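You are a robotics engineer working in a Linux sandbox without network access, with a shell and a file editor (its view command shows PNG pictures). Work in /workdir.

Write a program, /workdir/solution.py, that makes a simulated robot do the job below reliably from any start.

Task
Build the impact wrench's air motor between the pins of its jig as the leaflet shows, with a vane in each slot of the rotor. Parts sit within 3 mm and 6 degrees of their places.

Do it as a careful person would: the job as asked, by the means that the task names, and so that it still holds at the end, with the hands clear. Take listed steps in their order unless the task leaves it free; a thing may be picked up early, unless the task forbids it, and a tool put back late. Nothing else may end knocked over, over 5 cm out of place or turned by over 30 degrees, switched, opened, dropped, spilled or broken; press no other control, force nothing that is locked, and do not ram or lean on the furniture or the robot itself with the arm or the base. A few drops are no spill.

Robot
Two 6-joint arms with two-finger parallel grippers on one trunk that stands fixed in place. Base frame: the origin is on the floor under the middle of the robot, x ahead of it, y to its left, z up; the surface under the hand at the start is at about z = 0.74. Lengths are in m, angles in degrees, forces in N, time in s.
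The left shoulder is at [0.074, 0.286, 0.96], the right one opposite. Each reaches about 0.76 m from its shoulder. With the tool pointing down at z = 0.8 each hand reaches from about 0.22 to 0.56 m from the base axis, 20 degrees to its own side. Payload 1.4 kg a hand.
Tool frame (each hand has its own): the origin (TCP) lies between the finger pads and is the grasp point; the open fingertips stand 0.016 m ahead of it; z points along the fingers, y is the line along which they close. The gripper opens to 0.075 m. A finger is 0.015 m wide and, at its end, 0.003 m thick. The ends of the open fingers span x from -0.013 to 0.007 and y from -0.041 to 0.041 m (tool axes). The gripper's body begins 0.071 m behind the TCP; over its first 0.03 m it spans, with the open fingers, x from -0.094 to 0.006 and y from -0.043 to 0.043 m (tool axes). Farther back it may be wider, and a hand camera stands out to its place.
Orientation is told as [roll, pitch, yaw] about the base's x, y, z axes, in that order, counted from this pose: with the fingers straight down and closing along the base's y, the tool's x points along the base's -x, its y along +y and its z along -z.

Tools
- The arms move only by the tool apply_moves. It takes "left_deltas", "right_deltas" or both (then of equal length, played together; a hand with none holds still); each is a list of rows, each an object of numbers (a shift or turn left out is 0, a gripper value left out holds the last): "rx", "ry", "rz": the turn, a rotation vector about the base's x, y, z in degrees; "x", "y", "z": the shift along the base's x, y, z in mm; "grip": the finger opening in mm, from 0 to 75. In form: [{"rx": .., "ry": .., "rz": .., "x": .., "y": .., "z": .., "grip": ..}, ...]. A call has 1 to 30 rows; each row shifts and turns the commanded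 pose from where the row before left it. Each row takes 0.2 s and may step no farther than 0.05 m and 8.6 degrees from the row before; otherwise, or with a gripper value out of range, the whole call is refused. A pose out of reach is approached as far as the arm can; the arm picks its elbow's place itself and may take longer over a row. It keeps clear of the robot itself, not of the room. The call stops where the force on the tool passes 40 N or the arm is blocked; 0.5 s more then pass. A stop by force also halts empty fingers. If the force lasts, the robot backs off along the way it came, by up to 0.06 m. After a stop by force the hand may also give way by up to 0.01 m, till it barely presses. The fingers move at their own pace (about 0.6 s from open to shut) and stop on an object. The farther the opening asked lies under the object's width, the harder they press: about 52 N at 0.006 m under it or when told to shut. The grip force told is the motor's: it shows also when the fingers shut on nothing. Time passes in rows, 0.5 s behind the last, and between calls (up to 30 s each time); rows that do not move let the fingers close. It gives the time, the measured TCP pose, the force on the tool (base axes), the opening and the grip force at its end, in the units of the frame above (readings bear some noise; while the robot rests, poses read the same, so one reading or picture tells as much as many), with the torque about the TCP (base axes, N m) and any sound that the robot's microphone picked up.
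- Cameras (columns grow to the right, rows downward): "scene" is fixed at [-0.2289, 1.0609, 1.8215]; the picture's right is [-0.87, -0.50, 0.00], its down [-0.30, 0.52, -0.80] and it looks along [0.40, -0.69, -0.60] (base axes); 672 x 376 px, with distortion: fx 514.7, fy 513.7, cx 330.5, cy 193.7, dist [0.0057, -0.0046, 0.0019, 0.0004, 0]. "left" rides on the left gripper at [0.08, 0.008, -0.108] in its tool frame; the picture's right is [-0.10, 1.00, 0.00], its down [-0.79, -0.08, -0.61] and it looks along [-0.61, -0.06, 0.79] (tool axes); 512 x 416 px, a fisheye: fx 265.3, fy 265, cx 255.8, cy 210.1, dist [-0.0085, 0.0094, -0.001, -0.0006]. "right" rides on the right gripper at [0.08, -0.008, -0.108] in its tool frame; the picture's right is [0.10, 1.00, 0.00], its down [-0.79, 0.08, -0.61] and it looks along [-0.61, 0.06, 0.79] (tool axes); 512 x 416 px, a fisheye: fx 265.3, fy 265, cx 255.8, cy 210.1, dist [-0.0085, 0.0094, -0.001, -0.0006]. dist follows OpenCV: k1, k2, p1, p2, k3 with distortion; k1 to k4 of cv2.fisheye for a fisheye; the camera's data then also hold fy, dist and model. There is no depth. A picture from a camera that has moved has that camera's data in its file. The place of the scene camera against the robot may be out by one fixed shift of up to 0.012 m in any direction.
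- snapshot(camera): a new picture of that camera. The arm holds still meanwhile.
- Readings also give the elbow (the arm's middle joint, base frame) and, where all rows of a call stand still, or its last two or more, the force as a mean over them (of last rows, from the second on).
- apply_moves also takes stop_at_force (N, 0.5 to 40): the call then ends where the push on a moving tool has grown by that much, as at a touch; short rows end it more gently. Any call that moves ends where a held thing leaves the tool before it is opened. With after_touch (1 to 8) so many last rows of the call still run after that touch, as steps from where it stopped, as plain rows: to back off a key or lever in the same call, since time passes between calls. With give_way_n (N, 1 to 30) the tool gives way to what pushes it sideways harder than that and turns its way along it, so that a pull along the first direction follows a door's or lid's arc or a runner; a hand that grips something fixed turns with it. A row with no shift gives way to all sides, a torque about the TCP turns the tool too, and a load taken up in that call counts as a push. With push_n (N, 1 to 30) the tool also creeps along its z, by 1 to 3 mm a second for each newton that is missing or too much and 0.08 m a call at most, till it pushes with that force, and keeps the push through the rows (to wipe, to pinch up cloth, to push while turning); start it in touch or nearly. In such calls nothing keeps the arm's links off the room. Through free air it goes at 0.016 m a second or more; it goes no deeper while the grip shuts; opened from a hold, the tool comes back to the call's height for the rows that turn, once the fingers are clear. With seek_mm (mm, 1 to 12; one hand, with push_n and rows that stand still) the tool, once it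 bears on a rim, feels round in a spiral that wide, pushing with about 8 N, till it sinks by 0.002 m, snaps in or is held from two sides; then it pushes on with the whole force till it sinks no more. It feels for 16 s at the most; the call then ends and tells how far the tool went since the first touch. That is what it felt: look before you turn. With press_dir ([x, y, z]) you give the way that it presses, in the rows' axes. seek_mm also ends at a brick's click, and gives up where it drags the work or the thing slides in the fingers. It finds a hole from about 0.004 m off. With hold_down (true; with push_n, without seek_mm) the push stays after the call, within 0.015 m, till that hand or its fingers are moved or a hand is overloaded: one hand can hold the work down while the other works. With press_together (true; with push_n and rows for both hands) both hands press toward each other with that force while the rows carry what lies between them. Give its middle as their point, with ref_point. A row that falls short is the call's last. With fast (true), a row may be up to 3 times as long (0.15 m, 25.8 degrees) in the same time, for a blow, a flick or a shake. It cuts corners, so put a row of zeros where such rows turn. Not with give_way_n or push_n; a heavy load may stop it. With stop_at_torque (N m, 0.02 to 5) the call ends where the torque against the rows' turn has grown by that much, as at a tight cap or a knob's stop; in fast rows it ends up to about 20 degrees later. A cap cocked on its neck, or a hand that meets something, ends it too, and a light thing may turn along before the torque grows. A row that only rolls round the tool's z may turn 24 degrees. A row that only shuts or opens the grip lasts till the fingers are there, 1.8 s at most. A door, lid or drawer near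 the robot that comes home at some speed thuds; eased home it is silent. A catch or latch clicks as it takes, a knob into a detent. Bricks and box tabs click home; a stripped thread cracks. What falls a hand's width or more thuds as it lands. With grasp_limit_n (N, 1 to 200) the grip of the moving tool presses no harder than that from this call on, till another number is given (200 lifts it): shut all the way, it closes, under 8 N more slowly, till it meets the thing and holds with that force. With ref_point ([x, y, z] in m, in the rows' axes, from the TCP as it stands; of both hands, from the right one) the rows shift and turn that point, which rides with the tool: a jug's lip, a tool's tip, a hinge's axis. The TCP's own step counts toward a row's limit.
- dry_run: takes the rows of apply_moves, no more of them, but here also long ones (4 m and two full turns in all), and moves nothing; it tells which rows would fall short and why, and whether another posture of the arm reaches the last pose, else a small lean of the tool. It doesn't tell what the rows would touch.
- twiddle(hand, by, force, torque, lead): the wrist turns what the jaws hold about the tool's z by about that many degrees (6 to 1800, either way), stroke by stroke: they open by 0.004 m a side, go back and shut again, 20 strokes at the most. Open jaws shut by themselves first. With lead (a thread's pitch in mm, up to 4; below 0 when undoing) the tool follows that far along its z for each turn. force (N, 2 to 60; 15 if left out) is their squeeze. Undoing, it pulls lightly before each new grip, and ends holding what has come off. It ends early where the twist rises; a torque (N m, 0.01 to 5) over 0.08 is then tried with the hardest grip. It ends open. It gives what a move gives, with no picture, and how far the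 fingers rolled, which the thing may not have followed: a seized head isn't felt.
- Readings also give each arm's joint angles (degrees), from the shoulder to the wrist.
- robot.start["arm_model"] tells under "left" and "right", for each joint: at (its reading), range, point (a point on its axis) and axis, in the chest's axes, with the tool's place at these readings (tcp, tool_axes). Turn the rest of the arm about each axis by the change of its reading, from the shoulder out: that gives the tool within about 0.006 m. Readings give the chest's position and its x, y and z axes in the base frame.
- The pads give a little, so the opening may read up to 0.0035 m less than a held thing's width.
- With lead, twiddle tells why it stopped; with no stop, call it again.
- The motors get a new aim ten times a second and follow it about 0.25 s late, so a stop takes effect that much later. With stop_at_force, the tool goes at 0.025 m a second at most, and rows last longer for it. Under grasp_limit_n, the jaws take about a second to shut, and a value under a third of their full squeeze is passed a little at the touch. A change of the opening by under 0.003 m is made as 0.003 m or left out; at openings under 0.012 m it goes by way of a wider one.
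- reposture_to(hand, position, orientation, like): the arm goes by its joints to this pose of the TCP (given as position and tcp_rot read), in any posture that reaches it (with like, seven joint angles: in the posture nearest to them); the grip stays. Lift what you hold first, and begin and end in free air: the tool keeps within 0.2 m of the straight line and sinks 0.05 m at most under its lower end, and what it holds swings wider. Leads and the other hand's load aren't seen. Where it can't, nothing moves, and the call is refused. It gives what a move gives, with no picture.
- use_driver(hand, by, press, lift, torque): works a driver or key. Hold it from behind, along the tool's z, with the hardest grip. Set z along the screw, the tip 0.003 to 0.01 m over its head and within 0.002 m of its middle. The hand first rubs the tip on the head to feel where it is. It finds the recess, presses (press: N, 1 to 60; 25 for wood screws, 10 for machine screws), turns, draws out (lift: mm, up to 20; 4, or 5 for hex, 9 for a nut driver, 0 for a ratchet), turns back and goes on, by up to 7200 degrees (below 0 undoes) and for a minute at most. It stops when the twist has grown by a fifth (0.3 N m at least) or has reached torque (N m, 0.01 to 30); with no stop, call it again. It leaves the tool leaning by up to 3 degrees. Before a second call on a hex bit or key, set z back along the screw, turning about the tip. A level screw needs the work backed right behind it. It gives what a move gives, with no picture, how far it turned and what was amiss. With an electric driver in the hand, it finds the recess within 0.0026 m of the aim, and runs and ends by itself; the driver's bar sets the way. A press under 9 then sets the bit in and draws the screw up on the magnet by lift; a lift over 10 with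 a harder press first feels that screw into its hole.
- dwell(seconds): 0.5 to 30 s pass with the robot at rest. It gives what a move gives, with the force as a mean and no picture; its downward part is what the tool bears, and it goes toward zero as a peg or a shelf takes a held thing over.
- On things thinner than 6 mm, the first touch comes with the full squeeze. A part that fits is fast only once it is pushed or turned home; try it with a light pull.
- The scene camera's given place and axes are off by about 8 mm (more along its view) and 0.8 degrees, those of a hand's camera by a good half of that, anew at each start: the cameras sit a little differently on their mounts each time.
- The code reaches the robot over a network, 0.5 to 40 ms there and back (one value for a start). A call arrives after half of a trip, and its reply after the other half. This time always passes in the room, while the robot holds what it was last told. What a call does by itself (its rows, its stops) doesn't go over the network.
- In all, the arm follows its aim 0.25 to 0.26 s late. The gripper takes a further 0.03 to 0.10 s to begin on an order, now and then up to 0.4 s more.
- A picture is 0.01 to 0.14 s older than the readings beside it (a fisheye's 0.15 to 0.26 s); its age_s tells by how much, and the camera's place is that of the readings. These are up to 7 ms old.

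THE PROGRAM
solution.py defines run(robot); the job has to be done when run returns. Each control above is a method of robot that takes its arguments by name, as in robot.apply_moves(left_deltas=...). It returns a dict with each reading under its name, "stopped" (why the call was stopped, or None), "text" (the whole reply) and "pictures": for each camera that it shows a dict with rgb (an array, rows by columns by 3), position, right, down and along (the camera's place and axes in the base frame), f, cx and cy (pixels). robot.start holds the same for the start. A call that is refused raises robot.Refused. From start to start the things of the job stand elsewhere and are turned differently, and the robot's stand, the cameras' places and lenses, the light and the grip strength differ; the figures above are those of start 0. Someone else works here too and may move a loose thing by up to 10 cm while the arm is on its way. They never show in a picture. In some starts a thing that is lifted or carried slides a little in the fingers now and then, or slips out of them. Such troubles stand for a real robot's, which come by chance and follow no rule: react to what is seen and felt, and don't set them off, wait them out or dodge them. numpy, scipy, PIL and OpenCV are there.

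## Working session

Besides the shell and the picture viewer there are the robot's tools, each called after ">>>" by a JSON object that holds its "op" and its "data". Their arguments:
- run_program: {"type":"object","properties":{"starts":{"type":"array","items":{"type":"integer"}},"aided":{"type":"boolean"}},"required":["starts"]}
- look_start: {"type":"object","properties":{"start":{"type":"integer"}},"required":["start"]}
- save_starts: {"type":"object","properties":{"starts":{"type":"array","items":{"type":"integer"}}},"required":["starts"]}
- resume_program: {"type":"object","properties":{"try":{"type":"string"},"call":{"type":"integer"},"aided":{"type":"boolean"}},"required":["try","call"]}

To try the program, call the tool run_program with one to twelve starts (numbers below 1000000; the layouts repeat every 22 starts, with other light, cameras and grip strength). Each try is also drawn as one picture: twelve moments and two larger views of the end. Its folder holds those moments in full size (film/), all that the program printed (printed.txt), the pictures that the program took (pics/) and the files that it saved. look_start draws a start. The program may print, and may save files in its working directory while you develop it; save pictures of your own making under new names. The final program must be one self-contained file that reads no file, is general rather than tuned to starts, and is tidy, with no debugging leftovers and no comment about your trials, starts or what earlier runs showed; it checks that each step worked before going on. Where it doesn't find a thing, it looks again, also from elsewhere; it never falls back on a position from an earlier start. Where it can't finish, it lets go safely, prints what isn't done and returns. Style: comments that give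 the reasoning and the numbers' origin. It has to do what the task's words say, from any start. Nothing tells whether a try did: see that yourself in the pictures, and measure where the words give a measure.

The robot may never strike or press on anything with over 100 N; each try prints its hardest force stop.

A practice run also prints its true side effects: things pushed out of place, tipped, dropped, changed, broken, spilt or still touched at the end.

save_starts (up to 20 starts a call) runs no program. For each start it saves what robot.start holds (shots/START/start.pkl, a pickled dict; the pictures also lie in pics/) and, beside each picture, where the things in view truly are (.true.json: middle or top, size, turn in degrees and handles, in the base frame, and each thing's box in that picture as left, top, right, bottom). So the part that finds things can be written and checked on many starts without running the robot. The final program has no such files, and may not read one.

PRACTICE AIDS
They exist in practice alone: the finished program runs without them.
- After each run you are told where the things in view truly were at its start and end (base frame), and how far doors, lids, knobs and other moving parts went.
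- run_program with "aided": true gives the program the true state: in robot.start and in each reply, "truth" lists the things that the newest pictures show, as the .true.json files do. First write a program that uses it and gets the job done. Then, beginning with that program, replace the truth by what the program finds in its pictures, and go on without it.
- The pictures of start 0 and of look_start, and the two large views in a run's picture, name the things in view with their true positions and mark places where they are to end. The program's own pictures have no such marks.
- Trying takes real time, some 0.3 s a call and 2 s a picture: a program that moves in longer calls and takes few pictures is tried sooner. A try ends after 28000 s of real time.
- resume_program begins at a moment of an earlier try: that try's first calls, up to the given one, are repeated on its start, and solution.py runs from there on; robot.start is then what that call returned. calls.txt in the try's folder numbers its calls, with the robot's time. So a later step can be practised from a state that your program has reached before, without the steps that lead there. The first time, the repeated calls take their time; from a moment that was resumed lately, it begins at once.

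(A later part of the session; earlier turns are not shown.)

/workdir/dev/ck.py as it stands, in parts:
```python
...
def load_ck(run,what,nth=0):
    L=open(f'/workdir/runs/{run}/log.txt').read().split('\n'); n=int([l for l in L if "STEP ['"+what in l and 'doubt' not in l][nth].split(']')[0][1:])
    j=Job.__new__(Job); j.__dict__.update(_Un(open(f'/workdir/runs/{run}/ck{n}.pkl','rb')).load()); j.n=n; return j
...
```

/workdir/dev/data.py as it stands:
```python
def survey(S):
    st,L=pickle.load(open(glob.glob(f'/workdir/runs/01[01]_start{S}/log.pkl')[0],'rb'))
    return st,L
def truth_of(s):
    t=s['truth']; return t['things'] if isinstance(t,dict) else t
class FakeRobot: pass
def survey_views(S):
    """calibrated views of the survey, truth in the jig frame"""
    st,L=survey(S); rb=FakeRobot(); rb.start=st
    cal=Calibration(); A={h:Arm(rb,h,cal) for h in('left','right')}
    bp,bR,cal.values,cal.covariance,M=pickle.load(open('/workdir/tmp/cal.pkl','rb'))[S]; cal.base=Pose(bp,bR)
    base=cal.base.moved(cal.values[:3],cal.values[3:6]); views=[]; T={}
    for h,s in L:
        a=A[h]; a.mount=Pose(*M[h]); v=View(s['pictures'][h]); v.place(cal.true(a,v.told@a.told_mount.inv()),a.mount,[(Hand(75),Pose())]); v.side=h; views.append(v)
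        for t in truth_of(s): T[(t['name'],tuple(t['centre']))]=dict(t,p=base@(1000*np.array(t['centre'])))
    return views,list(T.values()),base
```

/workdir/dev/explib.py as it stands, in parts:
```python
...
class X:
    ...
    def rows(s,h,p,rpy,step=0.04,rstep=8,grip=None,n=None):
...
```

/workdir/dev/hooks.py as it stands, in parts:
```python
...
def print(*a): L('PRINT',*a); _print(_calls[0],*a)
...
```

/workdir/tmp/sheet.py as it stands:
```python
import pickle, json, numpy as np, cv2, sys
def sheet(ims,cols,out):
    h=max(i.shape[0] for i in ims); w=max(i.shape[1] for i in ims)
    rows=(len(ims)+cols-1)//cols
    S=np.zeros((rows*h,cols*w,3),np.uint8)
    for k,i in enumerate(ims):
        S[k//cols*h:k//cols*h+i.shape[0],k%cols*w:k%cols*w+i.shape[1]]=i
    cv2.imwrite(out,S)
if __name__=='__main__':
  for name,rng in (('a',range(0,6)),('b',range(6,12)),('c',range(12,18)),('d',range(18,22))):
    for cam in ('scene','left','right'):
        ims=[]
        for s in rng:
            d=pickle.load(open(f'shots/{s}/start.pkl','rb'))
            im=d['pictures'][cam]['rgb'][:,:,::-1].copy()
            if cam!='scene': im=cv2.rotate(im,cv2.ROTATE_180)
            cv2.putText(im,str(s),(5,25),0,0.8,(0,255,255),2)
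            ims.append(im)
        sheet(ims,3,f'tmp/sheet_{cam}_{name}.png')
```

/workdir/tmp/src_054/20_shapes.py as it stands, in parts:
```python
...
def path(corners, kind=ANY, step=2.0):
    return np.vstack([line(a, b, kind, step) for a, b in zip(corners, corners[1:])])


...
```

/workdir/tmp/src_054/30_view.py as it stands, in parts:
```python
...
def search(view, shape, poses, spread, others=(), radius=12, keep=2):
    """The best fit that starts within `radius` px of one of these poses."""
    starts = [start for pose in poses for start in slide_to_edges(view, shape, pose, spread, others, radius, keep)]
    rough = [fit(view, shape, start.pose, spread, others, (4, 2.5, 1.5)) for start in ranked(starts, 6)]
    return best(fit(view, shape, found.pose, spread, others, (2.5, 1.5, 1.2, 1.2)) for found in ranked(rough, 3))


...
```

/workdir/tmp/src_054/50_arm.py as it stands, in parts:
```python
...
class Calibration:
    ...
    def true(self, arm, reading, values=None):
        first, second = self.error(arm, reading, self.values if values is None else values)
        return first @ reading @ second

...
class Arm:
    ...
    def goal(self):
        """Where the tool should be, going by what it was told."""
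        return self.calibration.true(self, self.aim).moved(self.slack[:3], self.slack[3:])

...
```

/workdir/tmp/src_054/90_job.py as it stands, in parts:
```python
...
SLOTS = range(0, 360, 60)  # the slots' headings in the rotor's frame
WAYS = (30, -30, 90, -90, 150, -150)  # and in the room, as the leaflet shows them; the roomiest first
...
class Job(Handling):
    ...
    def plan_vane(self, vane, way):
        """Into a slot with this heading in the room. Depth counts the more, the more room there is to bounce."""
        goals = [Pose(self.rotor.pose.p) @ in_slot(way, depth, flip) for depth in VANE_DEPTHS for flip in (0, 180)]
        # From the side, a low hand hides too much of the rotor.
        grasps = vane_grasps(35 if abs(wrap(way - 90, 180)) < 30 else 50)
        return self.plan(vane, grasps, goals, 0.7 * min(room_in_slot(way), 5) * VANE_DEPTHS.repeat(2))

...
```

```bash
cd /workdir && cat > tmp/b1.py <<'E'
import glob,re,sys,numpy as np,collections
R=collections.defaultdict(list); seqs={}
for d in sorted(sum((glob.glob(f'/workdir/runs/{a}*') for a in sys.argv[1:]),[])):
    L=open(d+'/log.txt').read().split('\n'); pend=None; seq=[]; name=None
    for l in L:
        m=re.search(r'plan (\w+) (\w+) merit (\S+) pick yaw (\S+) lean (\S+) set yaw (\S+) lean (\S+) goal \[\s*(\S+)\s+(\S+)\s+([\d.]+)\s*\] y(\S+)',l)
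        if m: name=m[1]; last=m
        if '>> let_go' in l:
            if name=='vane' and abs(float(last[8]))<25: pend=last
            if name=='rotor': seq.append('T%d'%float(last[11]))
        m=re.search(r'\]   slot (\S+) (\S+)',l)
        if m and pend:
            w=int(round((np.degrees(np.arctan2(float(pend[9]),float(pend[8])))-30)/60)*60+30)
            if abs((float(m[1])-w+180)%360-180)<12 and m[2]!='None':
                R[(abs(w),int(round(68-float(pend[10]))))].append(float(m[2])); seq.append(f'{w}{pend[2][0]}:{m[2]}')
            pend=None
    S=int(d.split('start')[-1]); print(S,'L%d'%(S%22),' '.join(seq))
for k in sorted(R): print(k,len(R[k]),np.sort(R[k]))
E
python tmp/b1.py 042 043 044 052 053
```

```text
286 L0 T30 30r:-0.2 -30r:2.0 90l:0.3 -90r:1.0 150l:1.3 -150l:1.2
287 L1 
291 L5 T30 30l:-0.2 -30l:1.3 90l:2.1 -90l:1.0 150r:0.3 -150l:1.0 T30 T30
292 L6 T30 30l:4.1 T99 T150 30l:0.2 -30l:1.2 -150r:1.8 T90 30r:-0.0 -150r:1.1
293 L7 T-125 T150 30r:0.1
296 L10 T30 30r:-0.2 -30r:0.1 90r:1.7 -90r:0.9 150r:0.7 -150r:1.8
300 L14 T-136 T150 30r:0.3 -30l:5.6 T78 T30 30r:1.6 -30l:-0.3 150l:1.3 T-30 30r:1.5
321 L13 T30 30r:0.6 -150r:1.5 150r:1.2 T-30 30r:3.2 T39 T90 T114 T90
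287 L1 
293 L7 T-125 T150 30r:3.0 -150r:1.2 -30l:2.7 150r:1.7 T90 30r:1.0 -150r:1.7 T30 T-30 T-99 T-150 T150 T80 T30 T99 T150 T-140 T-90 T-90
321 L13 T30 30r:-0.2 -150r:1.6 150r:1.2 T-30 30r:0.1 -150r:1.8 T-90 -150r:1.7 T-65 T-90 T-90
322 L14 T-146 T150 -30l:0.1 150l:1.3 30r:-0.5 T-150 -30l:0.7 150l:1.4 T-90 -30l:3.8 T-160 T150 T80 T30 T-30 T-100 T-150 T139 T90 T30 T-40 T-90 T-90
323 L15 T30 -30l:-0.5 90l:0.5 150l:1.2 -150l:1.7 30l:0.1 T90
324 L16 T30 T30 -30l:3.7 T-36 T-90 -30l:0.8 -90r:0.5 150l:1.0 30l:0.3
325 L17 T-122 T90 -30l:0.2 90l:0.5 150l:1.4 -150l:1.8 30l:0.3 T150
326 L18 T102 T90 -30l:0.4 90l:1.5 150l:1.8 -150r:1.6 30r:-0.0 T150
287 L1 T30 30l:-0.0 -30l:2.7 90l:-0.0 150l:1.3 -150l:1.7 T90 -30l:-0.1 T161 T-150 T-150
332 L2 T30 30l:0.9 -30l:1.1 90l:0.1 -90r:0.7 150l:1.2 -150l:1.4
333 L3 T30 -30l:0.1 90l:1.3 -90r:1.3 150l:1.8 -150l:1.2
334 L4 T30 30r:-0.1 -30r:-0.0 90r:2.9 -90r:0.3 150r:0.4 -150r:0.8 T30 T30
338 L8 T170 T90 30l:0.4 -30l:1.4 90l:1.4 -90r:0.5 150l:1.3 -150l:1.5
339 L9 T30 30r:1.1 -30l:3.9 T-39 T-90 30r:-0.0 -30l:1.2 90l:1.2 150l:0.7
341 L11 T30 30r:-0.2 -30r:2.3 90l:3.5 T90 -30l:0.1 -90r:0.4 -150l:1.8
342 L12 T30 30r:-0.1 -30l:1.3 90l:0.3 -90r:1.9 150l:1.8 -150l:1.7
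353 L1 T-30 -30l:0.4 90l:0.3 150l:1.8 -150l:1.8 30l:2.3 T30 -30r:5.0 T-39 T-90 T-161 T150 T80 T30 T-40 T-90 T-90
354 L2 T30 30l:-0.1 90l:1.2 -90r:0.4 150l:1.7 -150l:1.6 T90 30l:2.1
356 L4 T30 30r:1.1 -30r:-0.4 90r:1.0 -90r:2.9 150l:1.2 T90 -90r:0.6 T19 T-30 T-30
358 L6 T30 30l:-0.5 150l:0.4 -150l:1.5 T-30 30l:0.9 -150r:1.7 T37 T90 T30
360 L8 T30 30l:-0.0 90l:0.4 -90r:3.6 T-30 90l:2.3 -90r:0.3 T-101 T-150 T139 T90 T159 T-150 30l:3.1
362 L10 T30 30r:1.7 -30r:1.3 90r:3.4 T90 -30r:0.3 -150r:1.5 T160 T-150 30l:3.1 T-150 T-80 T-30 T-30
365 L13 T30 30r:2.8 -150r:1.6 150r:1.1 T-30 30r:-0.0 -150r:1.6 T-90 T-150 150r:1.7 T-150 T141 T90 T90
367 L15 T30 -30l:4.9 T-39 T-90 -30l:-0.1 90l:3.8 T-30 -30l:-0.3 90l:2.9 T40 T90 -30r:1.0
358 L6 T30 30l:5.3 T101 T150 -30l:-0.4 -150r:1.7 30r:0.6 T-150 -30l:-0.5 150l:1.2
368 L16 T30 30l:0.3 -30l:-0.3 90l:3.0 150l:1.3 T99 T150 30l:4.7 T-140 T-90
369 L17 T-125 T90 30l:0.1 -30l:-0.3 -90r:3.2 150l:1.2 -150r:1.8 T30 T-30 -30r:0.9
370 L18 T100 T90 -30l:1.9 90l:2.8 -90r:1.6 150r:0.8 -150l:1.5 T30 -30r:3.8 T-40 T-90 T-90
371 L19 T30 30r:1.9 -30r:1.4 -90r:2.1 150r:0.9 -150r:1.3
372 L20 T30 -30l:-0.4 90l:2.1 150l:1.2 -150l:1.8 30r:0.5 T90 -30r:6.4 T23 T-30 T-30
(30, 15) 11 [-0.5  0.9  0.9  1.   3.1  3.1  3.8  3.8  4.7  5.   6.4]
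(30, 16) 3 [-0.4  0.2  5.3]
(30, 19) 19 [-0.3 -0.2 -0.  -0.  -0.   0.1  0.1  0.3  0.5  0.6  0.7  1.   1.5  2.3
  2.3  2.7  2.8  3.2  3.9]
(30, 20) 11 [-0.5 -0.4 -0.   0.1  0.4  0.6  1.6  2.7  3.   4.1  5.6]
(30, 22) 8 [-0.5  0.1  0.1  1.2  1.2  1.4  2.   4.9]
(30, 23) 1 [-0.4]
(30, 25) 10 [-0.3 -0.1 -0.  -0.   0.3  0.4  0.4  1.1  1.3  2.1]
(30, 26) 30 [-0.5 -0.3 -0.3 -0.2 -0.2 -0.2 -0.2 -0.1 -0.1 -0.1 -0.1 -0.   0.1  0.1
  0.1  0.2  0.3  0.3  0.3  0.8  0.9  1.1  1.1  1.3  1.3  1.4  1.7  1.9
  1.9  3.7]
(90, 15) 16 [0.1 0.3 0.3 0.4 0.4 0.6 0.7 0.9 1.2 1.3 1.9 2.8 2.9 2.9 3.5 3.6]
(90, 16) 19 [-0.   0.3  0.4  0.5  0.5  0.5  0.5  1.   1.   1.   1.4  1.7  2.1  2.1
  2.3  2.9  3.   3.4  3.8]
(90, 19) 3 [1.3 1.6 3.2]
(90, 20) 5 [0.3 0.3 1.2 1.5 2.1]
(150, 25) 65 [0.3 0.4 0.4 0.7 0.7 0.8 0.8 0.9 1.  1.  1.1 1.1 1.2 1.2 1.2 1.2 1.2 1.2
 1.2 1.2 1.2 1.2 1.2 1.3 1.3 1.3 1.3 1.3 1.3 1.3 1.4 1.4 1.4 1.5 1.5 1.5
 1.5 1.5 1.6 1.6 1.6 1.6 1.6 1.7 1.7 1.7 1.7 1.7 1.7 1.7 1.7 1.7 1.7 1.8
 1.8 1.8 1.8 1.8 1.8 1.8 1.8 1.8 1.8 1.8 1.8]
```

```bash
cd /workdir && cat > tmp/b2.py <<'E'
# creep: consecutive measurements of one slot with the rotor's turning between them
import glob,re,sys,numpy as np,collections
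wrap=lambda a:(a+180)%360-180
out=[]
for d in sorted(sum((glob.glob(f'/workdir/runs/{a}*') for a in sys.argv[1:]),[])):
    L=open(d+'/log.txt').read().split('\n'); yaw=None; path=collections.defaultdict(list); val={}; name=None
    for l in L:
        m=re.search(r'see_seated rotor True \S+ \[.*?\] y(\S+)',l)
        if m:
            y=float(m[1])
            if yaw is not None and abs(wrap(y-yaw))>5:
                for s in val: path[s].append((wrap(yaw+s),wrap(y-yaw)))
            yaw=y
        m=re.search(r'\]   slot (\S+) (\S+)',l)
        if m and m[2]!='None':
            s=int(round(wrap(float(m[1])-yaw)/60))*60%360; v=float(m[2])
            if s in val and path[s]:
                ways=[w+a*t for w,a in path[s] for t in np.linspace(0,1,10)]
                out.append((d[-3:],val[s],v,sum(abs(a) for w,a in path[s]),len(path[s]),path[s][0][0],float(m[1]),max(abs(wrap(w)) for w in ways)))
            val[s]=v; path[s]=[]
for o in sorted(out,key=lambda o:(round(o[3]/30),abs(round(o[6]/60-.5)+.5))):
    if abs(o[6])<120: print('%s %4.1f -> %4.1f (%+.1f) turned %3.0f in %d from %4.0f to %4.0f max %3.0f'%(o[0],o[1],o[2],o[2]-o[1],*o[3:]))
E
python tmp/b2.py 044 052 053
```

```text
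362  3.1 ->  4.6 (+1.5) turned   8 in 1 from   37 to   30 max  37
369  1.7 ->  2.3 (+0.6) turned  45 in 1 from   74 to   30 max  74
369  1.9 ->  1.9 (+0.0) turned  45 in 1 from  134 to   90 max 134
369  0.7 ->  1.8 (+1.1) turned  45 in 1 from  -46 to  -90 max  90
287  2.7 ->  3.6 (+0.9) turned  61 in 1 from  -29 to   32 max  32
341  2.3 ->  3.0 (+0.7) turned  61 in 1 from  -30 to   31 max  32
354  0.4 ->  0.3 (-0.1) turned  61 in 1 from  -91 to  -30 max  91
356  0.1 ->  0.1 (+0.0) turned  61 in 1 from  -31 to   30 max  31
356  2.9 ->  4.3 (+1.4) turned  61 in 1 from  -91 to  -30 max  91
358  2.1 ->  2.2 (+0.1) turned  59 in 1 from   89 to   30 max  89
360 -0.2 ->  0.9 (+1.1) turned  60 in 1 from   29 to  -32 max  31
360  0.4 ->  0.1 (-0.3) turned  60 in 1 from   89 to   28 max  89
362  1.3 ->  1.6 (+0.3) turned  60 in 1 from  -30 to   31 max  30
365 -0.0 ->  1.0 (+1.0) turned  59 in 1 from   29 to  -30 max  30
358 -0.4 ->  0.2 (+0.6) turned  62 in 1 from  -30 to   29 max  32
287 -0.0 ->  1.1 (+1.1) turned  61 in 1 from   31 to   92 max  92
287  1.7 ->  1.2 (-0.5) turned  61 in 1 from -149 to  -88 max 149
341 -0.2 ->  0.5 (+0.7) turned  61 in 1 from   30 to   91 max  92
354 -0.5 ->  0.6 (+1.1) turned  61 in 1 from   29 to   90 max  90
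354  1.6 ->  1.5 (-0.1) turned  61 in 1 from -151 to  -90 max 151
356  0.6 ->  0.6 (+0.0) turned  61 in 1 from   29 to   90 max  90
358  1.6 ->  1.6 (+0.0) turned  59 in 1 from  149 to   90 max 149
358  2.1 ->  2.7 (+0.6) turned  59 in 1 from  -31 to  -90 max  90
362  1.7 ->  2.3 (+0.6) turned  60 in 1 from   30 to   90 max  90
365  1.0 ->  1.4 (+0.4) turned  60 in 1 from  -30 to  -88 max  90
365  1.0 ->  1.3 (+0.3) turned  60 in 1 from  150 to   92 max 150
358  1.7 ->  1.4 (-0.3) turned  62 in 1 from -150 to  -91 max 150
358  0.6 ->  0.8 (+0.2) turned  62 in 1 from   30 to   89 max  92
369  0.5 ->  0.7 (+0.2) turned  91 in 4 from   30 to  -46 max  53
369  1.2 ->  1.7 (+0.5) turned  91 in 4 from  150 to   74 max 150
369 -0.2 ->  1.1 (+1.3) turned  91 in 4 from  -30 to -106 max 113
287  1.2 ->  2.3 (+1.1) turned 117 in 2 from  -88 to   30 max  88
287  1.2 ->  2.0 (+0.8) turned 117 in 2 from -148 to  -30 max 148
353  1.6 ->  3.6 (+2.0) turned 117 in 2 from  148 to   30 max 148
353  2.6 ->  4.1 (+1.5) turned 117 in 2 from   88 to  -30 max  88
353  1.5 ->  3.4 (+1.9) turned 121 in 2 from  150 to   29 max 150
353  2.5 ->  4.4 (+1.9) turned 121 in 2 from   90 to  -31 max  90
353  2.3 ->  3.5 (+1.2) turned 119 in 2 from   89 to  -32 max  89
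353  1.2 ->  3.1 (+1.9) turned 119 in 2 from  149 to   28 max 149
356  1.4 ->  3.1 (+1.7) turned 121 in 2 from  150 to   30 max 150
356  0.6 ->  1.6 (+1.0) turned 121 in 2 from   90 to  -30 max  90
358  1.7 ->  2.1 (+0.4) turned 121 in 2 from -151 to  -29 max 151
360  2.2 ->  4.4 (+2.2) turned 119 in 2 from   89 to  -30 max  89
362  1.5 ->  1.4 (-0.1) turned 133 in 4 from -149 to  -30 max 149
362  1.4 ->  2.2 (+0.8) turned 120 in 2 from -150 to  -30 max 150
362  2.1 ->  2.8 (+0.7) turned 120 in 2 from  -90 to   30 max  90
365  1.3 ->  2.7 (+1.4) turned 121 in 2 from   90 to  -30 max  90
287  1.5 ->  2.2 (+0.7) turned 117 in 2 from  152 to  -90 max 177
287 -0.5 ->  1.6 (+2.1) turned 117 in 2 from  -28 to   90 max  89
339  1.1 ->  2.1 (+1.0) turned 120 in 2 from   31 to  -90 max  90
353  2.6 ->  3.0 (+0.4) turned 117 in 2 from   28 to  -90 max  90
353  1.5 ->  2.5 (+1.0) turned 117 in 2 from -152 to   90 max 177
353  1.7 ->  2.3 (+0.6) turned 121 in 2 from -150 to   89 max 179
353  3.6 ->  3.7 (+0.1) turned 121 in 2 from   30 to  -91 max  91
353  3.4 ->  3.8 (+0.4) turned 119 in 2 from   29 to  -92 max  91
353  1.5 ->  2.2 (+0.7) turned 119 in 2 from -151 to   88 max 178
356  1.4 ->  2.4 (+1.0) turned 121 in 2 from -150 to   90 max 179
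356  0.1 ->  0.9 (+0.8) turned 121 in 2 from   30 to  -90 max  91
360  0.1 ->  1.9 (+1.8) turned 119 in 2 from   29 to  -90 max  90
360  1.5 ->  1.6 (+0.1) turned 119 in 2 from -151 to   90 max 177
362  1.1 ->  2.1 (+1.0) turned 133 in 4 from  151 to  -90 max 178
362  0.1 ->  1.1 (+1.0) turned 133 in 4 from  -29 to   90 max  97
362  1.4 ->  3.2 (+1.8) turned 120 in 2 from  -30 to   90 max  90
362  1.6 ->  2.5 (+0.9) turned 120 in 2 from  150 to  -90 max 180
365  2.8 ->  3.7 (+0.9) turned 121 in 2 from   30 to  -90 max  90
365  1.6 ->  1.5 (-0.1) turned 121 in 2 from -150 to   90 max 177
365  1.7 ->  2.0 (+0.3) turned 121 in 2 from -150 to   90 max 180
367 -0.3 ->  1.6 (+1.9) turned 120 in 2 from  -30 to   89 max  91
353  2.3 ->  3.8 (+1.5) turned 180 in 3 from   29 to  -31 max  90
353  0.3 ->  2.6 (+2.3) turned 180 in 3 from   89 to   29 max 150
365  1.1 ->  3.7 (+2.6) turned 181 in 3 from  150 to  -28 max 150
370  0.8 ->  3.2 (+2.4) turned 181 in 3 from  151 to  -31 max 151
370  1.5 ->  2.3 (+0.8) turned 181 in 3 from -149 to   29 max 177
372  0.5 ->  2.5 (+2.0) turned 190 in 4 from   29 to  -31 max  94
372  2.1 ->  2.7 (+0.6) turned 190 in 4 from   89 to   29 max 154
353  0.4 ->  1.4 (+1.0) turned 180 in 3 from  -31 to  -91 max  91
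353  1.8 ->  2.6 (+0.8) turned 180 in 3 from  149 to   89 max 179
358 -0.4 ->  2.1 (+2.5) turned 181 in 3 from   30 to   90 max  89
358  1.5 ->  1.6 (+0.1) turned 181 in 3 from -150 to  -90 max 180
365  1.5 ->  2.6 (+1.1) turned 181 in 3 from   90 to  -90 max  90
367  3.8 ->  2.0 (-1.8) turned 180 in 3 from   91 to  -91 max 179
370  2.8 ->  3.4 (+0.6) turned 181 in 3 from   91 to  -91 max  91
370  1.6 ->  1.6 (+0.0) turned 181 in 3 from  -89 to   89 max 178
372  1.2 ->  1.2 (+0.0) turned 190 in 4 from  149 to   89 max 177
372 -0.4 ->  2.1 (+2.5) turned 190 in 4 from  -31 to  -91 max  91
360  4.4 ->  2.8 (-1.6) turned 241 in 4 from  -30 to  -31 max 151
368  0.7 ->  2.6 (+1.9) turned 243 in 4 from  150 to   29 max 179
368  3.0 ->  2.3 (-0.7) turned 243 in 4 from   90 to  -31 max 178
360  1.9 ->  2.3 (+0.4) turned 241 in 4 from  -90 to  -91 max 180
360  1.6 ->  3.6 (+2.0) turned 241 in 4 from   90 to   89 max  90
368 -0.0 ->  1.5 (+1.5) turned 243 in 4 from   30 to  -91 max 179
367  4.9 ->  2.5 (-2.4) turned 302 in 5 from  -28 to   29 max 149
```

```bash
cd /workdir && cat dev/ck.py; cat dev/common.py | head -12; for r in 043 044 052 053 042; do for d in runs/${r}_*; do s=${d##*start}; echo -n "$r:$s(L$((s%22))) "; done; done
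```

```text
exec(open('/workdir/dev/common.py').read())
class _Un(pickle.Unpickler):
    def persistent_load(s,i): return None if i[0]=='@' else globals()[i]
def load_ck(run,what,nth=0):
    L=open(f'/workdir/runs/{run}/log.txt').read().split('\n'); n=int([l for l in L if "STEP ['"+what in l and 'doubt' not in l][nth].split(']')[0][1:])
    j=Job.__new__(Job); j.__dict__.update(_Un(open(f'/workdir/runs/{run}/ck{n}.pkl','rb')).load()); j.n=n; return j
RUNS={int(f.split('start')[1])%22:os.path.basename(f) for f in sorted(glob.glob('/workdir/runs/03[467]_start*'))}
import sys, glob, pickle, json, os
sys.path.insert(0,'/workdir/tmp'); sys.path.insert(0,'/workdir/dev')
from sheet import sheet
for _f in sorted(glob.glob('/workdir/src/*.py')): exec(compile(open(_f).read(),_f,'exec'))
exec(open('/workdir/dev/data.py').read())
np.set_printoptions(precision=2,suppress=True,linewidth=170)
def overlay(view,items,sc=3,crop=None,gamma=0.7,rot=True,pad=25):
    """items: list of world edge arrays"""
    pts=[view.pixels(e[:,:3]) for e in items]
    if crop is None:
        a=np.vstack(pts); lo=np.maximum(a.min(0)-pad,0).astype(int); hi=np.minimum(a.max(0)+pad,[512,416]).astype(int); crop=[*lo,*hi]
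    im=(255*(view.rgb[crop[1]:crop[3],crop[0]:crop[2],::-1]/255)**gamma).astype(np.uint8)
043:287(L1) 043:293(L7) 043:321(L13) 043:322(L14) 043:323(L15) 043:324(L16) 043:325(L17) 043:326(L18) 044:287(L1) 044:332(L2) 044:333(L3) 044:334(L4) 044:338(L8) 044:339(L9) 044:341(L11) 044:342(L12) 052:353(L1) 052:354(L2) 052:356(L4) 052:358(L6) 052:360(L8) 052:362(L10) 052:365(L13) 052:367(L15) 053:358(L6) 053:368(L16) 053:369(L17) 053:370(L18) 053:371(L19) 053:372(L20) 042:286(L0) 042:287(L1) 042:291(L5) 042:292(L6) 042:293(L7) 042:296(L10) 042:300(L14) 042:321(L13) 
```

```bash
cd /workdir && cat > tmp/r1.py <<'E'
exec(open('/workdir/dev/ck.py').read())
import time
runs='042_start286 044_start287 052_start354 044_start333 052_start356 042_start291 053_start358 043_start293 052_start360 044_start339 052_start362 044_start341 044_start342 052_start365 043_start322 052_start367 053_start368 053_start369 053_start370 053_start371 053_start372'.split()[int(sys.argv[1])::2]
out={}
for r in runs:
    j=load_ck(r,'vane'); rows=[]; t=time.process_time()
    for a in j.arms: a.__dict__.setdefault('failed_at',[])
    while j.vanes:
        v=j.vanes[0]; row=[]
        for w in WAYS:
            m=j.plan_vane(v,w); row.append((int(round(68-m.goal.p[2])),int(m.merit),m.arm.side[0]) if m else None)
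        rows.append(row); j.vanes.pop(0)
    S=int(r.split('start')[1]); out[S%22]=rows
    print('L%d'%(S%22),'%.0fs'%(time.process_time()-t),' | '.join(' '.join('%2d%s'%(x[0],x[2]) if x else ' - ' for x in row) for row in rows),flush=True)
pickle.dump(out,open(f'/workdir/tmp/reach{sys.argv[1]}.pkl','wb'))
E
(python tmp/r1.py 0 > tmp/r10.txt 2>&1 &) ; python tmp/r1.py 1 > tmp/r11.txt 2>&1; sleep 20; cat tmp/r10.txt tmp/r11.txt | sort -k1.2n
```

```text
L0 24s 26r 23l 16l 16r 25r 25l | 26r 23r 16r 16r 25r 25r | 26r 26l 16l 16r 25r 25l | 26r 23l 16r 16r 25r 25r | 26r 26l 16l 16r 25r 25l | 26r 26l 16l 16r 25r 25l
L1 13s 19l 22l 15l  -  25l 25l | 19l 19l  -   -  25l 25r | 19l 25l 15l  -  25l 25l | 19l 22l 15l  -  25l 25l | 19l 25l 15l  -  25l 25l | 19l 25l 15l  -  25l 25l
L2 22s 25l 25l 15l 15r 25l 25l | 25l 25l 15l 15r 25l 25l | 25l 25l 15l 15r 25l 25l | 25l 25l 15l 15r 25l 25l | 25l 25l 15l 15r 25l 25l | 25l 25l 15l 15r 25l 25l
L3 20s 26r 26l 20l 16r 25l 25l | 26r 23l 16l 16r 25r 25l | 26r 26l 20l 16r 25l 25l | 26r 26l 16l 16r 25l 25l | 26r 26l 20l 16r 25l 25l | 26r 26l 20l 16r 25l 25l
L4 13s 26r 20r 16r 16r 25r 25r | 26r 20r 16r 16r 25r 25r | 26r 23l 16r 16r 25r 25r | 26r 20r 16r 16r 25r 25r | 26r 26l 16l 16r 25l 25r | 26r 20r 16r 16r 25r 25r
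L5 28s 25l 25l 19l 15r 25r 25l | 25r 25l 19l 15r 25r 25r | 25l 25l 19l 15r 25r 25l | 25l 25l 19l 15r 25r 25r | 25l 25l 19l 15r 25r 25l | 25l 25l 19l 15r 25r 25l
L6 12s 20l 23l  -   -  25l 25l | 20l 20l  -   -  25l 25r | 20l 23l  -   -  25l 25l | 20l 23l  -   -  25l 25l | 20l 23l  -   -  25l 25l | 20l 23l  -   -  25l 25l
L7 6s 19r 15l  -   -  25l 25r | 19r  -   -   -  25r 25r | 19r 19l  -   -  25l 25r | 19r  -   -   -  25r 25r | 19r 19l  -   -  25l 25r | 19r 19l  -   -  25l 25r
L8 18s 26l 26l 20l 16r 25l 25l | 26l 26l 20l 16r 25l 25l | 26l 26l 20l 16r 25l 25l | 26l 26l 20l 16r 25l 25l | 26l 26l 20l 16r 25l 25l | 26l 26l 20l 16r 25l 25l
L9 16s 26r 23l 16l 16r 25l 25l | 26r 20l  -  16r 25r 25r | 26r 26l 20l 16r 25l 25l | 26r 23l 16l 16r 25l 25l | 26r 26l 20l 16r 25l 25l | 26r 26l 16l 16r 25l 25l
L10 20s 26r 26r 16r 16r 25r 25r | 26r 26r 16r 16r 25r 25r | 26r 26r 16r 16r 25r 25r | 26r 26r 16r 16r 25r 25r | 26r 26r 16r 16r 25l 25r | 26r 26r 16r 16r 25r 25r
L11 21s 26r 26l 16l 16r 25l 25l | 26r 20r  -  16r 25r 25r | 26r 26l 20l 16r 25l 25l | 26r 26l 16l 16r 25l 25r | 26r 26l 20l 16r 25l 25l | 26r 26l 20l 16r 25l 25l
L12 20s 26r 26l 20l 16r 25l 25l | 26r 26l 20l 16r 25l 25l | 26r 26l 20l 16r 25l 25l | 26r 26l 20l 16r 25l 25l | 26r 26l 20l 16r 25l 25l | 26r 26l 20l 16r 25l 25l
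L13 8s 19r  -   -   -  25r 25r |  -   -   -   -   -  25r | 19r  -   -   -  25r 25r | 19r  -   -   -   -  25r | 19r  -   -   -  25l 25r | 19r  -   -   -  25r 25r
L14 8s 19r 19l  -   -  25l 25r | 19r 19l  -   -  25l 25r | 19r 19l  -   -  25l 25r | 19r 19l  -   -  25l 25r | 19r 19l  -   -  25l 25r | 19r 19l  -   -  25l 25r
L15 27s 26r 23l 16l 16r 25l 25l | 26r 20l  -  16r 25l 25l | 26r 26l 16l 16r 25l 25l | 26r 26l 16l 16r 25l 25l | 26r 26l 16l 16r 25l 25l | 26r 26l 16l 16r 25l 25l
L16 16s 26l 26l 16l 16r 25l 25l | 26l 26l 16l 16r 25l 25l | 26l 26l 16l 16r 25l 25l | 26l 26l 16l 16r 25l 25l | 26l 26l 16l 16r 25l 25l | 26l 26l 16l 16r 25l 25l
L17 18s 26l 26l 16l 16r 25l 25l | 23r 23l 16l 16r 25l 25l | 26l 26l 16l 16r 25l 25l | 26l 26l 16l 16r 25l 25l | 26l 26l 16l 16r 25l 25l | 26l 26l 16l 16r 25l 25l
L18 21s 26r 26l 16l 16r 25l 25l | 26r 26l 16l 16r 25l 25l | 26r 26l 16l 16r 25l 25l | 26r 26l 16l 16r 25l 25l | 26r 26l 16l 16r 25l 25l | 26r 26l 16l 16r 25l 25l
L19 16s 26r 23r 16r 16r 25r 25l | 26r 23r 16r 16r 25r 25r | 26r 26l 16l 16r 25l 25l | 26r 23r 16r 16r 25r 25r | 26r 26l 16l 16r 25l 25l | 26r 23r 16r 16r 25r 25r
L20 9s 19l 19l  -   -  25l 25r | 19r 15l  -   -   -  25r | 19l 22l 15l  -  25l 25l | 19r  -   -   -   -  25r | 19l 25l 15l  -  25l 25l | 19r 22l 15l  -  25l 25l
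```

```bash
cd /workdir && cat > tmp/mc.py <<'E'
import pickle,numpy as np,sys,random,math
REACH={**pickle.load(open('/workdir/tmp/reach0.pkl','rb')),**pickle.load(open('/workdir/tmp/reach1.pkl','rb'))}
WAYS=(30,-30,90,-90,150,-150); SLOTS=range(0,360,60)
wrap=lambda a:(a+180)%360-180
WALL={30:6.2,90:3.3,150:1.1}
B={15:[-0.5,0.9,0.9,1.,3.1,3.1,3.8,3.8,4.7,5.,6.2,-0.4,0.2,5.3],
19:[-0.3,-0.2,0,0,0,0.1,0.1,0.3,0.5,0.6,0.7,1.,1.5,2.3,2.3,2.7,2.8,3.2,3.9,-0.5,-0.4,0,0.1,0.4,0.6,1.6,2.7,3.,4.1,5.6],
22:[-0.5,0.1,0.1,1.2,1.2,1.4,2.,4.9,-.4,0,0,0,.3,.5,2.5],
25:[-0.3,-0.1,0,0,0.3,0.4,0.4,1.1,1.3,2.1,-0.5,-0.3,-0.3,-0.2,-0.2,-0.2,-0.2,-0.1,-0.1,-0.1,-0.1,0,0.1,0.1,0.1,0.2,0.3,0.3,0.3,0.8,0.9,1.1,1.1,1.3,1.3,1.4,1.7,1.9,1.9,3.7]}
B90=[0.1,0.3,0.3,0.4,0.4,0.6,0.7,0.9,1.2,1.3,1.9,2.8,2.9,2.9,3.5,3.6,0,0.3,0.4,0.5,0.5,0.5,0.5,1.,1.,1.,1.4,1.7,2.1,2.1,2.3,2.9,3.,3.4,3.8,1.3,1.6,3.2,0.3,0.3,1.2,1.5,2.1]
class W:
    def __init__(s,L): s.L=L; s.yaw=30; s.true=dict.fromkeys(SLOTS); s.off=dict.fromkeys(SLOTS); s.n=0; s.turns=0; s.looks=0; s.rate=random.uniform(.45,.95); s.queue=list(range(6))
    def way(s,k): return wrap(s.yaw+k)
    def ways(s,v=None): return {w:x[0] for w,x in zip(WAYS,REACH[s.L][s.queue[0] if v is None else v]) if x}
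    def turn(s,d):
        s.yaw+=60*d; s.turns+=1
        for k in SLOTS:
            if s.true[k] is not None: s.true[k]=min(s.true[k]+max(0,random.gauss(s.rate,.4)),WALL[abs(s.way(k))])
    def bring(s,k,w):
        while s.way(k)!=w: s.turn(1 if wrap(w-s.way(k))>0 else -1)
    def meas(s,k):
        t=s.true[k]
        s.off[k]=None if t is None else t+random.gauss(.35 if t>WALL[abs(s.way(k))]-.4 else .1,.22)
    def look(s):
        s.looks+=1
        for k in SLOTS: s.meas(k)
    def fill(s,k):
        w=abs(s.way(k)); d=s.ways()[s.way(k)]; d=min(B,key=lambda b:abs(b-d)); s.queue.pop(0)
        s.true[k]=min(max(0,random.choice(B[d] if w==30 else B90)-.1) if w<150 else 1,WALL[w]); s.meas(k)
    @property
    def empty(s): return [k for k in SLOTS if s.off[k] is None]
def old(w):
    pb=0
    strays=lambda:[k for k in SLOTS if (w.off[k] or 0)>3.3+.15*pb]
    while True:
        if strays():
            k=strays()[0]; pb+=1; w.bring(k,int(math.copysign(150,w.way(k)))); w.off[k]=0
        elif w.empty:
            way,k=min(((a,k) for a in WAYS if a in w.ways() for k in w.empty),key=lambda c:abs(wrap(c[0]-w.way(c[1]))))
            w.bring(k,way); w.fill(k)
        else:
            w.look()
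            if not strays(): return
def make(CREEP=.8,FREE=2,TC=.5,GROW=.1,BOUNCE=1.2,MAXT=5,relook=True,P=2):
  def foresee(w,turns,ways):
    cost,fills,final=(TC+GROW*w.turns)*abs(turns),[],{}
    for k in SLOTS:
        passed=[wrap(w.way(k)+60*int(np.sign(turns))*s) for s in range(abs(turns)+1)]
        first,off=0,w.off[k]
        if off is None:
            stops=[s for s,a in enumerate(passed) if a in ways]
            if not stops: return 1e9,turns,[]
            first=stops[-1]; off=BOUNCE; fills.append((first,WAYS.index(passed[first]),passed[first],k))
        off=min(off,WALL[abs(passed[first])])
        for a in passed[first+1:]: off=min(off+CREEP,WALL[abs(a)])
        cost+=max(off-FREE,0)**P
    return cost,turns,fills
  def step(w,d):
    w.turn(d)
    for k in SLOTS:
        if w.off[k] is not None: w.off[k]=min(w.off[k]+CREEP,WALL[abs(w.way(k))])
  def new(w):
    looked=False
    while True:
        c,t,f=min(foresee(w,t,w.ways() if w.empty else ()) for t in range(-MAXT,MAXT+1))
        if f:
            first,_,a,k=min(f)
            for _ in range(first): step(w,int(np.sign(t)))
            w.fill(k); looked=False
        elif t:
            for _ in range(abs(t)): step(w,int(np.sign(t)))
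            looked=False
        elif not looked: w.look(); looked=True
        else: return
  return new
def ev(name,pol,N=300):
    random.seed(1); res={}
    for grp,Ls in (('near',[L for L in REACH if L not in(1,6,7,13,14,20)]),('far',[1,6,7,14,20]),('13',[13])):
        r=[]
        for i in range(N*3):
            w=W(Ls[i%len(Ls)]); pol(w); r.append((max(w.true.values()),w.turns))
        r=np.array(r); res[grp]='>3.4 %4.1f%% >3.2 %4.1f%% >3 %4.1f%% turns %.1f/%d'%(100*(r[:,0]>3.4).mean(),100*(r[:,0]>3.2).mean(),100*(r[:,0]>3).mean(),r[:,1].mean(),r[:,1].max())
    print('%-34s'%name,' | '.join(k+' '+v for k,v in res.items()),flush=True)
if __name__=='__main__':
    ev('old',old)
    for kw in [{},dict(TC=.2),dict(TC=.2,GROW=.03),dict(TC=.1,GROW=.01),dict(TC=.1,GROW=.01,FREE=2.5),dict(TC=.05,GROW=.01,FREE=2.5),dict(TC=.2,GROW=.03,FREE=1.5),dict(TC=.3,GROW=.03,FREE=1.5,P=3)]:
        ev(str(kw).replace("'",'').replace(' ',''),make(**kw))
E
python tmp/mc.py
```

```text
old                                near >3.4  1.2% >3.2  3.1% >3  4.8% turns 0.5/11 | far >3.4  6.2% >3.2 19.0% >3 26.9% turns 2.8/15 | 13 >3.4 10.0% >3.2 31.7% >3 41.6% turns 4.1/17
{}                                 near >3.4  0.1% >3.2  1.2% >3  2.6% turns 0.7/6 | far >3.4  2.3% >3.2 13.2% >3 17.2% turns 2.0/8 | 13 >3.4  4.0% >3.2 33.4% >3 41.0% turns 4.7/16
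{TC:0.2}                           near >3.4  0.2% >3.2  1.8% >3  3.2% turns 0.8/12 | far >3.4  1.0% >3.2  9.8% >3 13.6% turns 2.2/11 | 13 >3.4  3.4% >3.2 34.0% >3 39.9% turns 4.9/18
{TC:0.2,GROW:0.03}                 near >3.4  0.4% >3.2  2.0% >3  3.3% turns 0.8/14 | far >3.4  0.8% >3.2 11.7% >3 15.9% turns 2.4/24 | 13 >3.4  3.1% >3.2 25.0% >3 31.8% turns 5.9/24
{TC:0.1,GROW:0.01}                 near >3.4  0.1% >3.2  1.6% >3  2.3% turns 0.9/6 | far >3.4  0.8% >3.2 12.4% >3 15.6% turns 2.9/21 | 13 >3.4  2.4% >3.2 23.1% >3 30.3% turns 6.0/24
{TC:0.1,GROW:0.01,FREE:2.5}        near >3.4  0.0% >3.2  1.1% >3  2.0% turns 0.7/10 | far >3.4  1.2% >3.2 12.6% >3 15.4% turns 2.3/20 | 13 >3.4  1.7% >3.2 27.6% >3 33.1% turns 5.1/27
{TC:0.05,GROW:0.01,FREE:2.5}       near >3.4  0.2% >3.2  2.0% >3  3.2% turns 0.8/39 | far >3.4  0.9% >3.2  9.1% >3 12.6% turns 2.5/26 | 13 >3.4  1.4% >3.2 27.6% >3 33.2% turns 5.3/32
{TC:0.2,GROW:0.03,FREE:1.5}        near >3.4  0.2% >3.2  1.7% >3  2.7% turns 1.2/6 | far >3.4  1.3% >3.2 12.1% >3 16.4% turns 2.8/16 | 13 >3.4  2.9% >3.2 24.2% >3 30.8% turns 5.9/21
{TC:0.3,GROW:0.03,FREE:1.5,P:3}    near >3.4  0.0% >3.2  1.6% >3  3.3% turns 1.2/42 | far >3.4  1.1% >3.2 13.9% >3 16.8% turns 3.2/32 | 13 >3.4  2.1% >3.2 23.6% >3 31.3% turns 6.1/26
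```

```bash
cd /workdir && cat > tmp/mc2.py <<'E'
exec(open('/workdir/tmp/mc.py').read().split("if __name__")[0])
base=dict(TC=.15,GROW=.03,FREE=2.3)
ev('base',make(**base))
def sortedq(pol,key):
    def p(w): w.queue.sort(key=lambda v:key(w,v)); pol(w)
    return p
ev('fewest first',sortedq(make(**base),lambda w,v:len(w.ways(v))))
ev('fixed order 1,3,5,0,2,4',sortedq(make(**base),lambda w,v:(v+1)%2))
ev('fixed order 1,3,0,2,5,4',sortedq(make(**base),lambda w,v:[1,3,0,2,5,4].index(v)))
src=open('/workdir/tmp/mc.py').read()
mk=src[src.index('def make'):src.index('def ev')].replace('WALL[','CAP[')
exec(mk); CAP={30:6.35,90:3.75,150:1.15}
ev('cap 3.75',make(**base))
ev('cap 3.75 fewest',sortedq(make(**base),lambda w,v:len(w.ways(v))))
ev('cap 3.75 fewest free 2.6',sortedq(make(TC=.1,GROW=.02,FREE=2.6),lambda w,v:len(w.ways(v))))
ev('cap 3.75 fewest creep .7',sortedq(make(TC=.1,GROW=.02,FREE=2.3,CREEP=.7),lambda w,v:len(w.ways(v))))
ev('cap 3.75 fewest creep 1',sortedq(make(TC=.1,GROW=.02,FREE=2.3,CREEP=1),lambda w,v:len(w.ways(v))))
E
python tmp/mc2.py
```

```text
base                               near >3.4  0.3% >3.2  2.2% >3  3.3% turns 0.7/10 | far >3.4  1.3% >3.2 12.8% >3 15.2% turns 2.3/18 | 13 >3.4  2.1% >3.2 26.3% >3 32.9% turns 4.9/21
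fewest first                       near >3.4  0.2% >3.2  2.0% >3  3.1% turns 0.8/8 | far >3.4  1.7% >3.2 10.0% >3 14.1% turns 2.5/12 | 13 >3.4  3.2% >3.2 17.7% >3 24.7% turns 3.5/28
fixed order 1,3,5,0,2,4            near >3.4  0.7% >3.2  1.9% >3  2.9% turns 0.7/7 | far >3.4  0.9% >3.2  9.9% >3 13.7% turns 2.4/19 | 13 >3.4  3.2% >3.2 17.7% >3 24.8% turns 3.5/28
fixed order 1,3,0,2,5,4            near >3.4  0.3% >3.2  2.3% >3  3.3% turns 0.8/15 | far >3.4  1.4% >3.2 10.4% >3 14.0% turns 2.5/10 | 13 >3.4  3.1% >3.2 17.4% >3 24.7% turns 3.5/14
cap 3.75                           near >3.4  0.2% >3.2  1.3% >3  2.4% turns 0.7/6 | far >3.4  3.0% >3.2  8.8% >3 11.9% turns 2.3/15 | 13 >3.4  7.4% >3.2 22.6% >3 31.7% turns 4.2/30
cap 3.75 fewest                    near >3.4  0.9% >3.2  2.2% >3  3.2% turns 0.7/13 | far >3.4  2.7% >3.2  7.0% >3 12.3% turns 2.5/13 | 13 >3.4  4.1% >3.2 14.0% >3 21.2% turns 3.4/16
cap 3.75 fewest free 2.6           near >3.4  0.7% >3.2  1.7% >3  3.0% turns 0.7/13 | far >3.4  2.0% >3.2  7.0% >3 11.4% turns 2.5/16 | 13 >3.4  4.1% >3.2 11.8% >3 21.0% turns 3.3/19
cap 3.75 fewest creep .7           near >3.4  0.4% >3.2  1.9% >3  3.0% turns 0.8/17 | far >3.4  2.3% >3.2  8.0% >3 12.3% turns 2.8/27 | 13 >3.4  5.7% >3.2 15.3% >3 23.3% turns 4.0/26
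cap 3.75 fewest creep 1            near >3.4  0.6% >3.2  1.3% >3  3.3% turns 0.7/5 | far >3.4  3.0% >3.2  8.8% >3 14.1% turns 2.5/8 | 13 >3.4  4.7% >3.2 18.6% >3 25.4% turns 3.6/13
```

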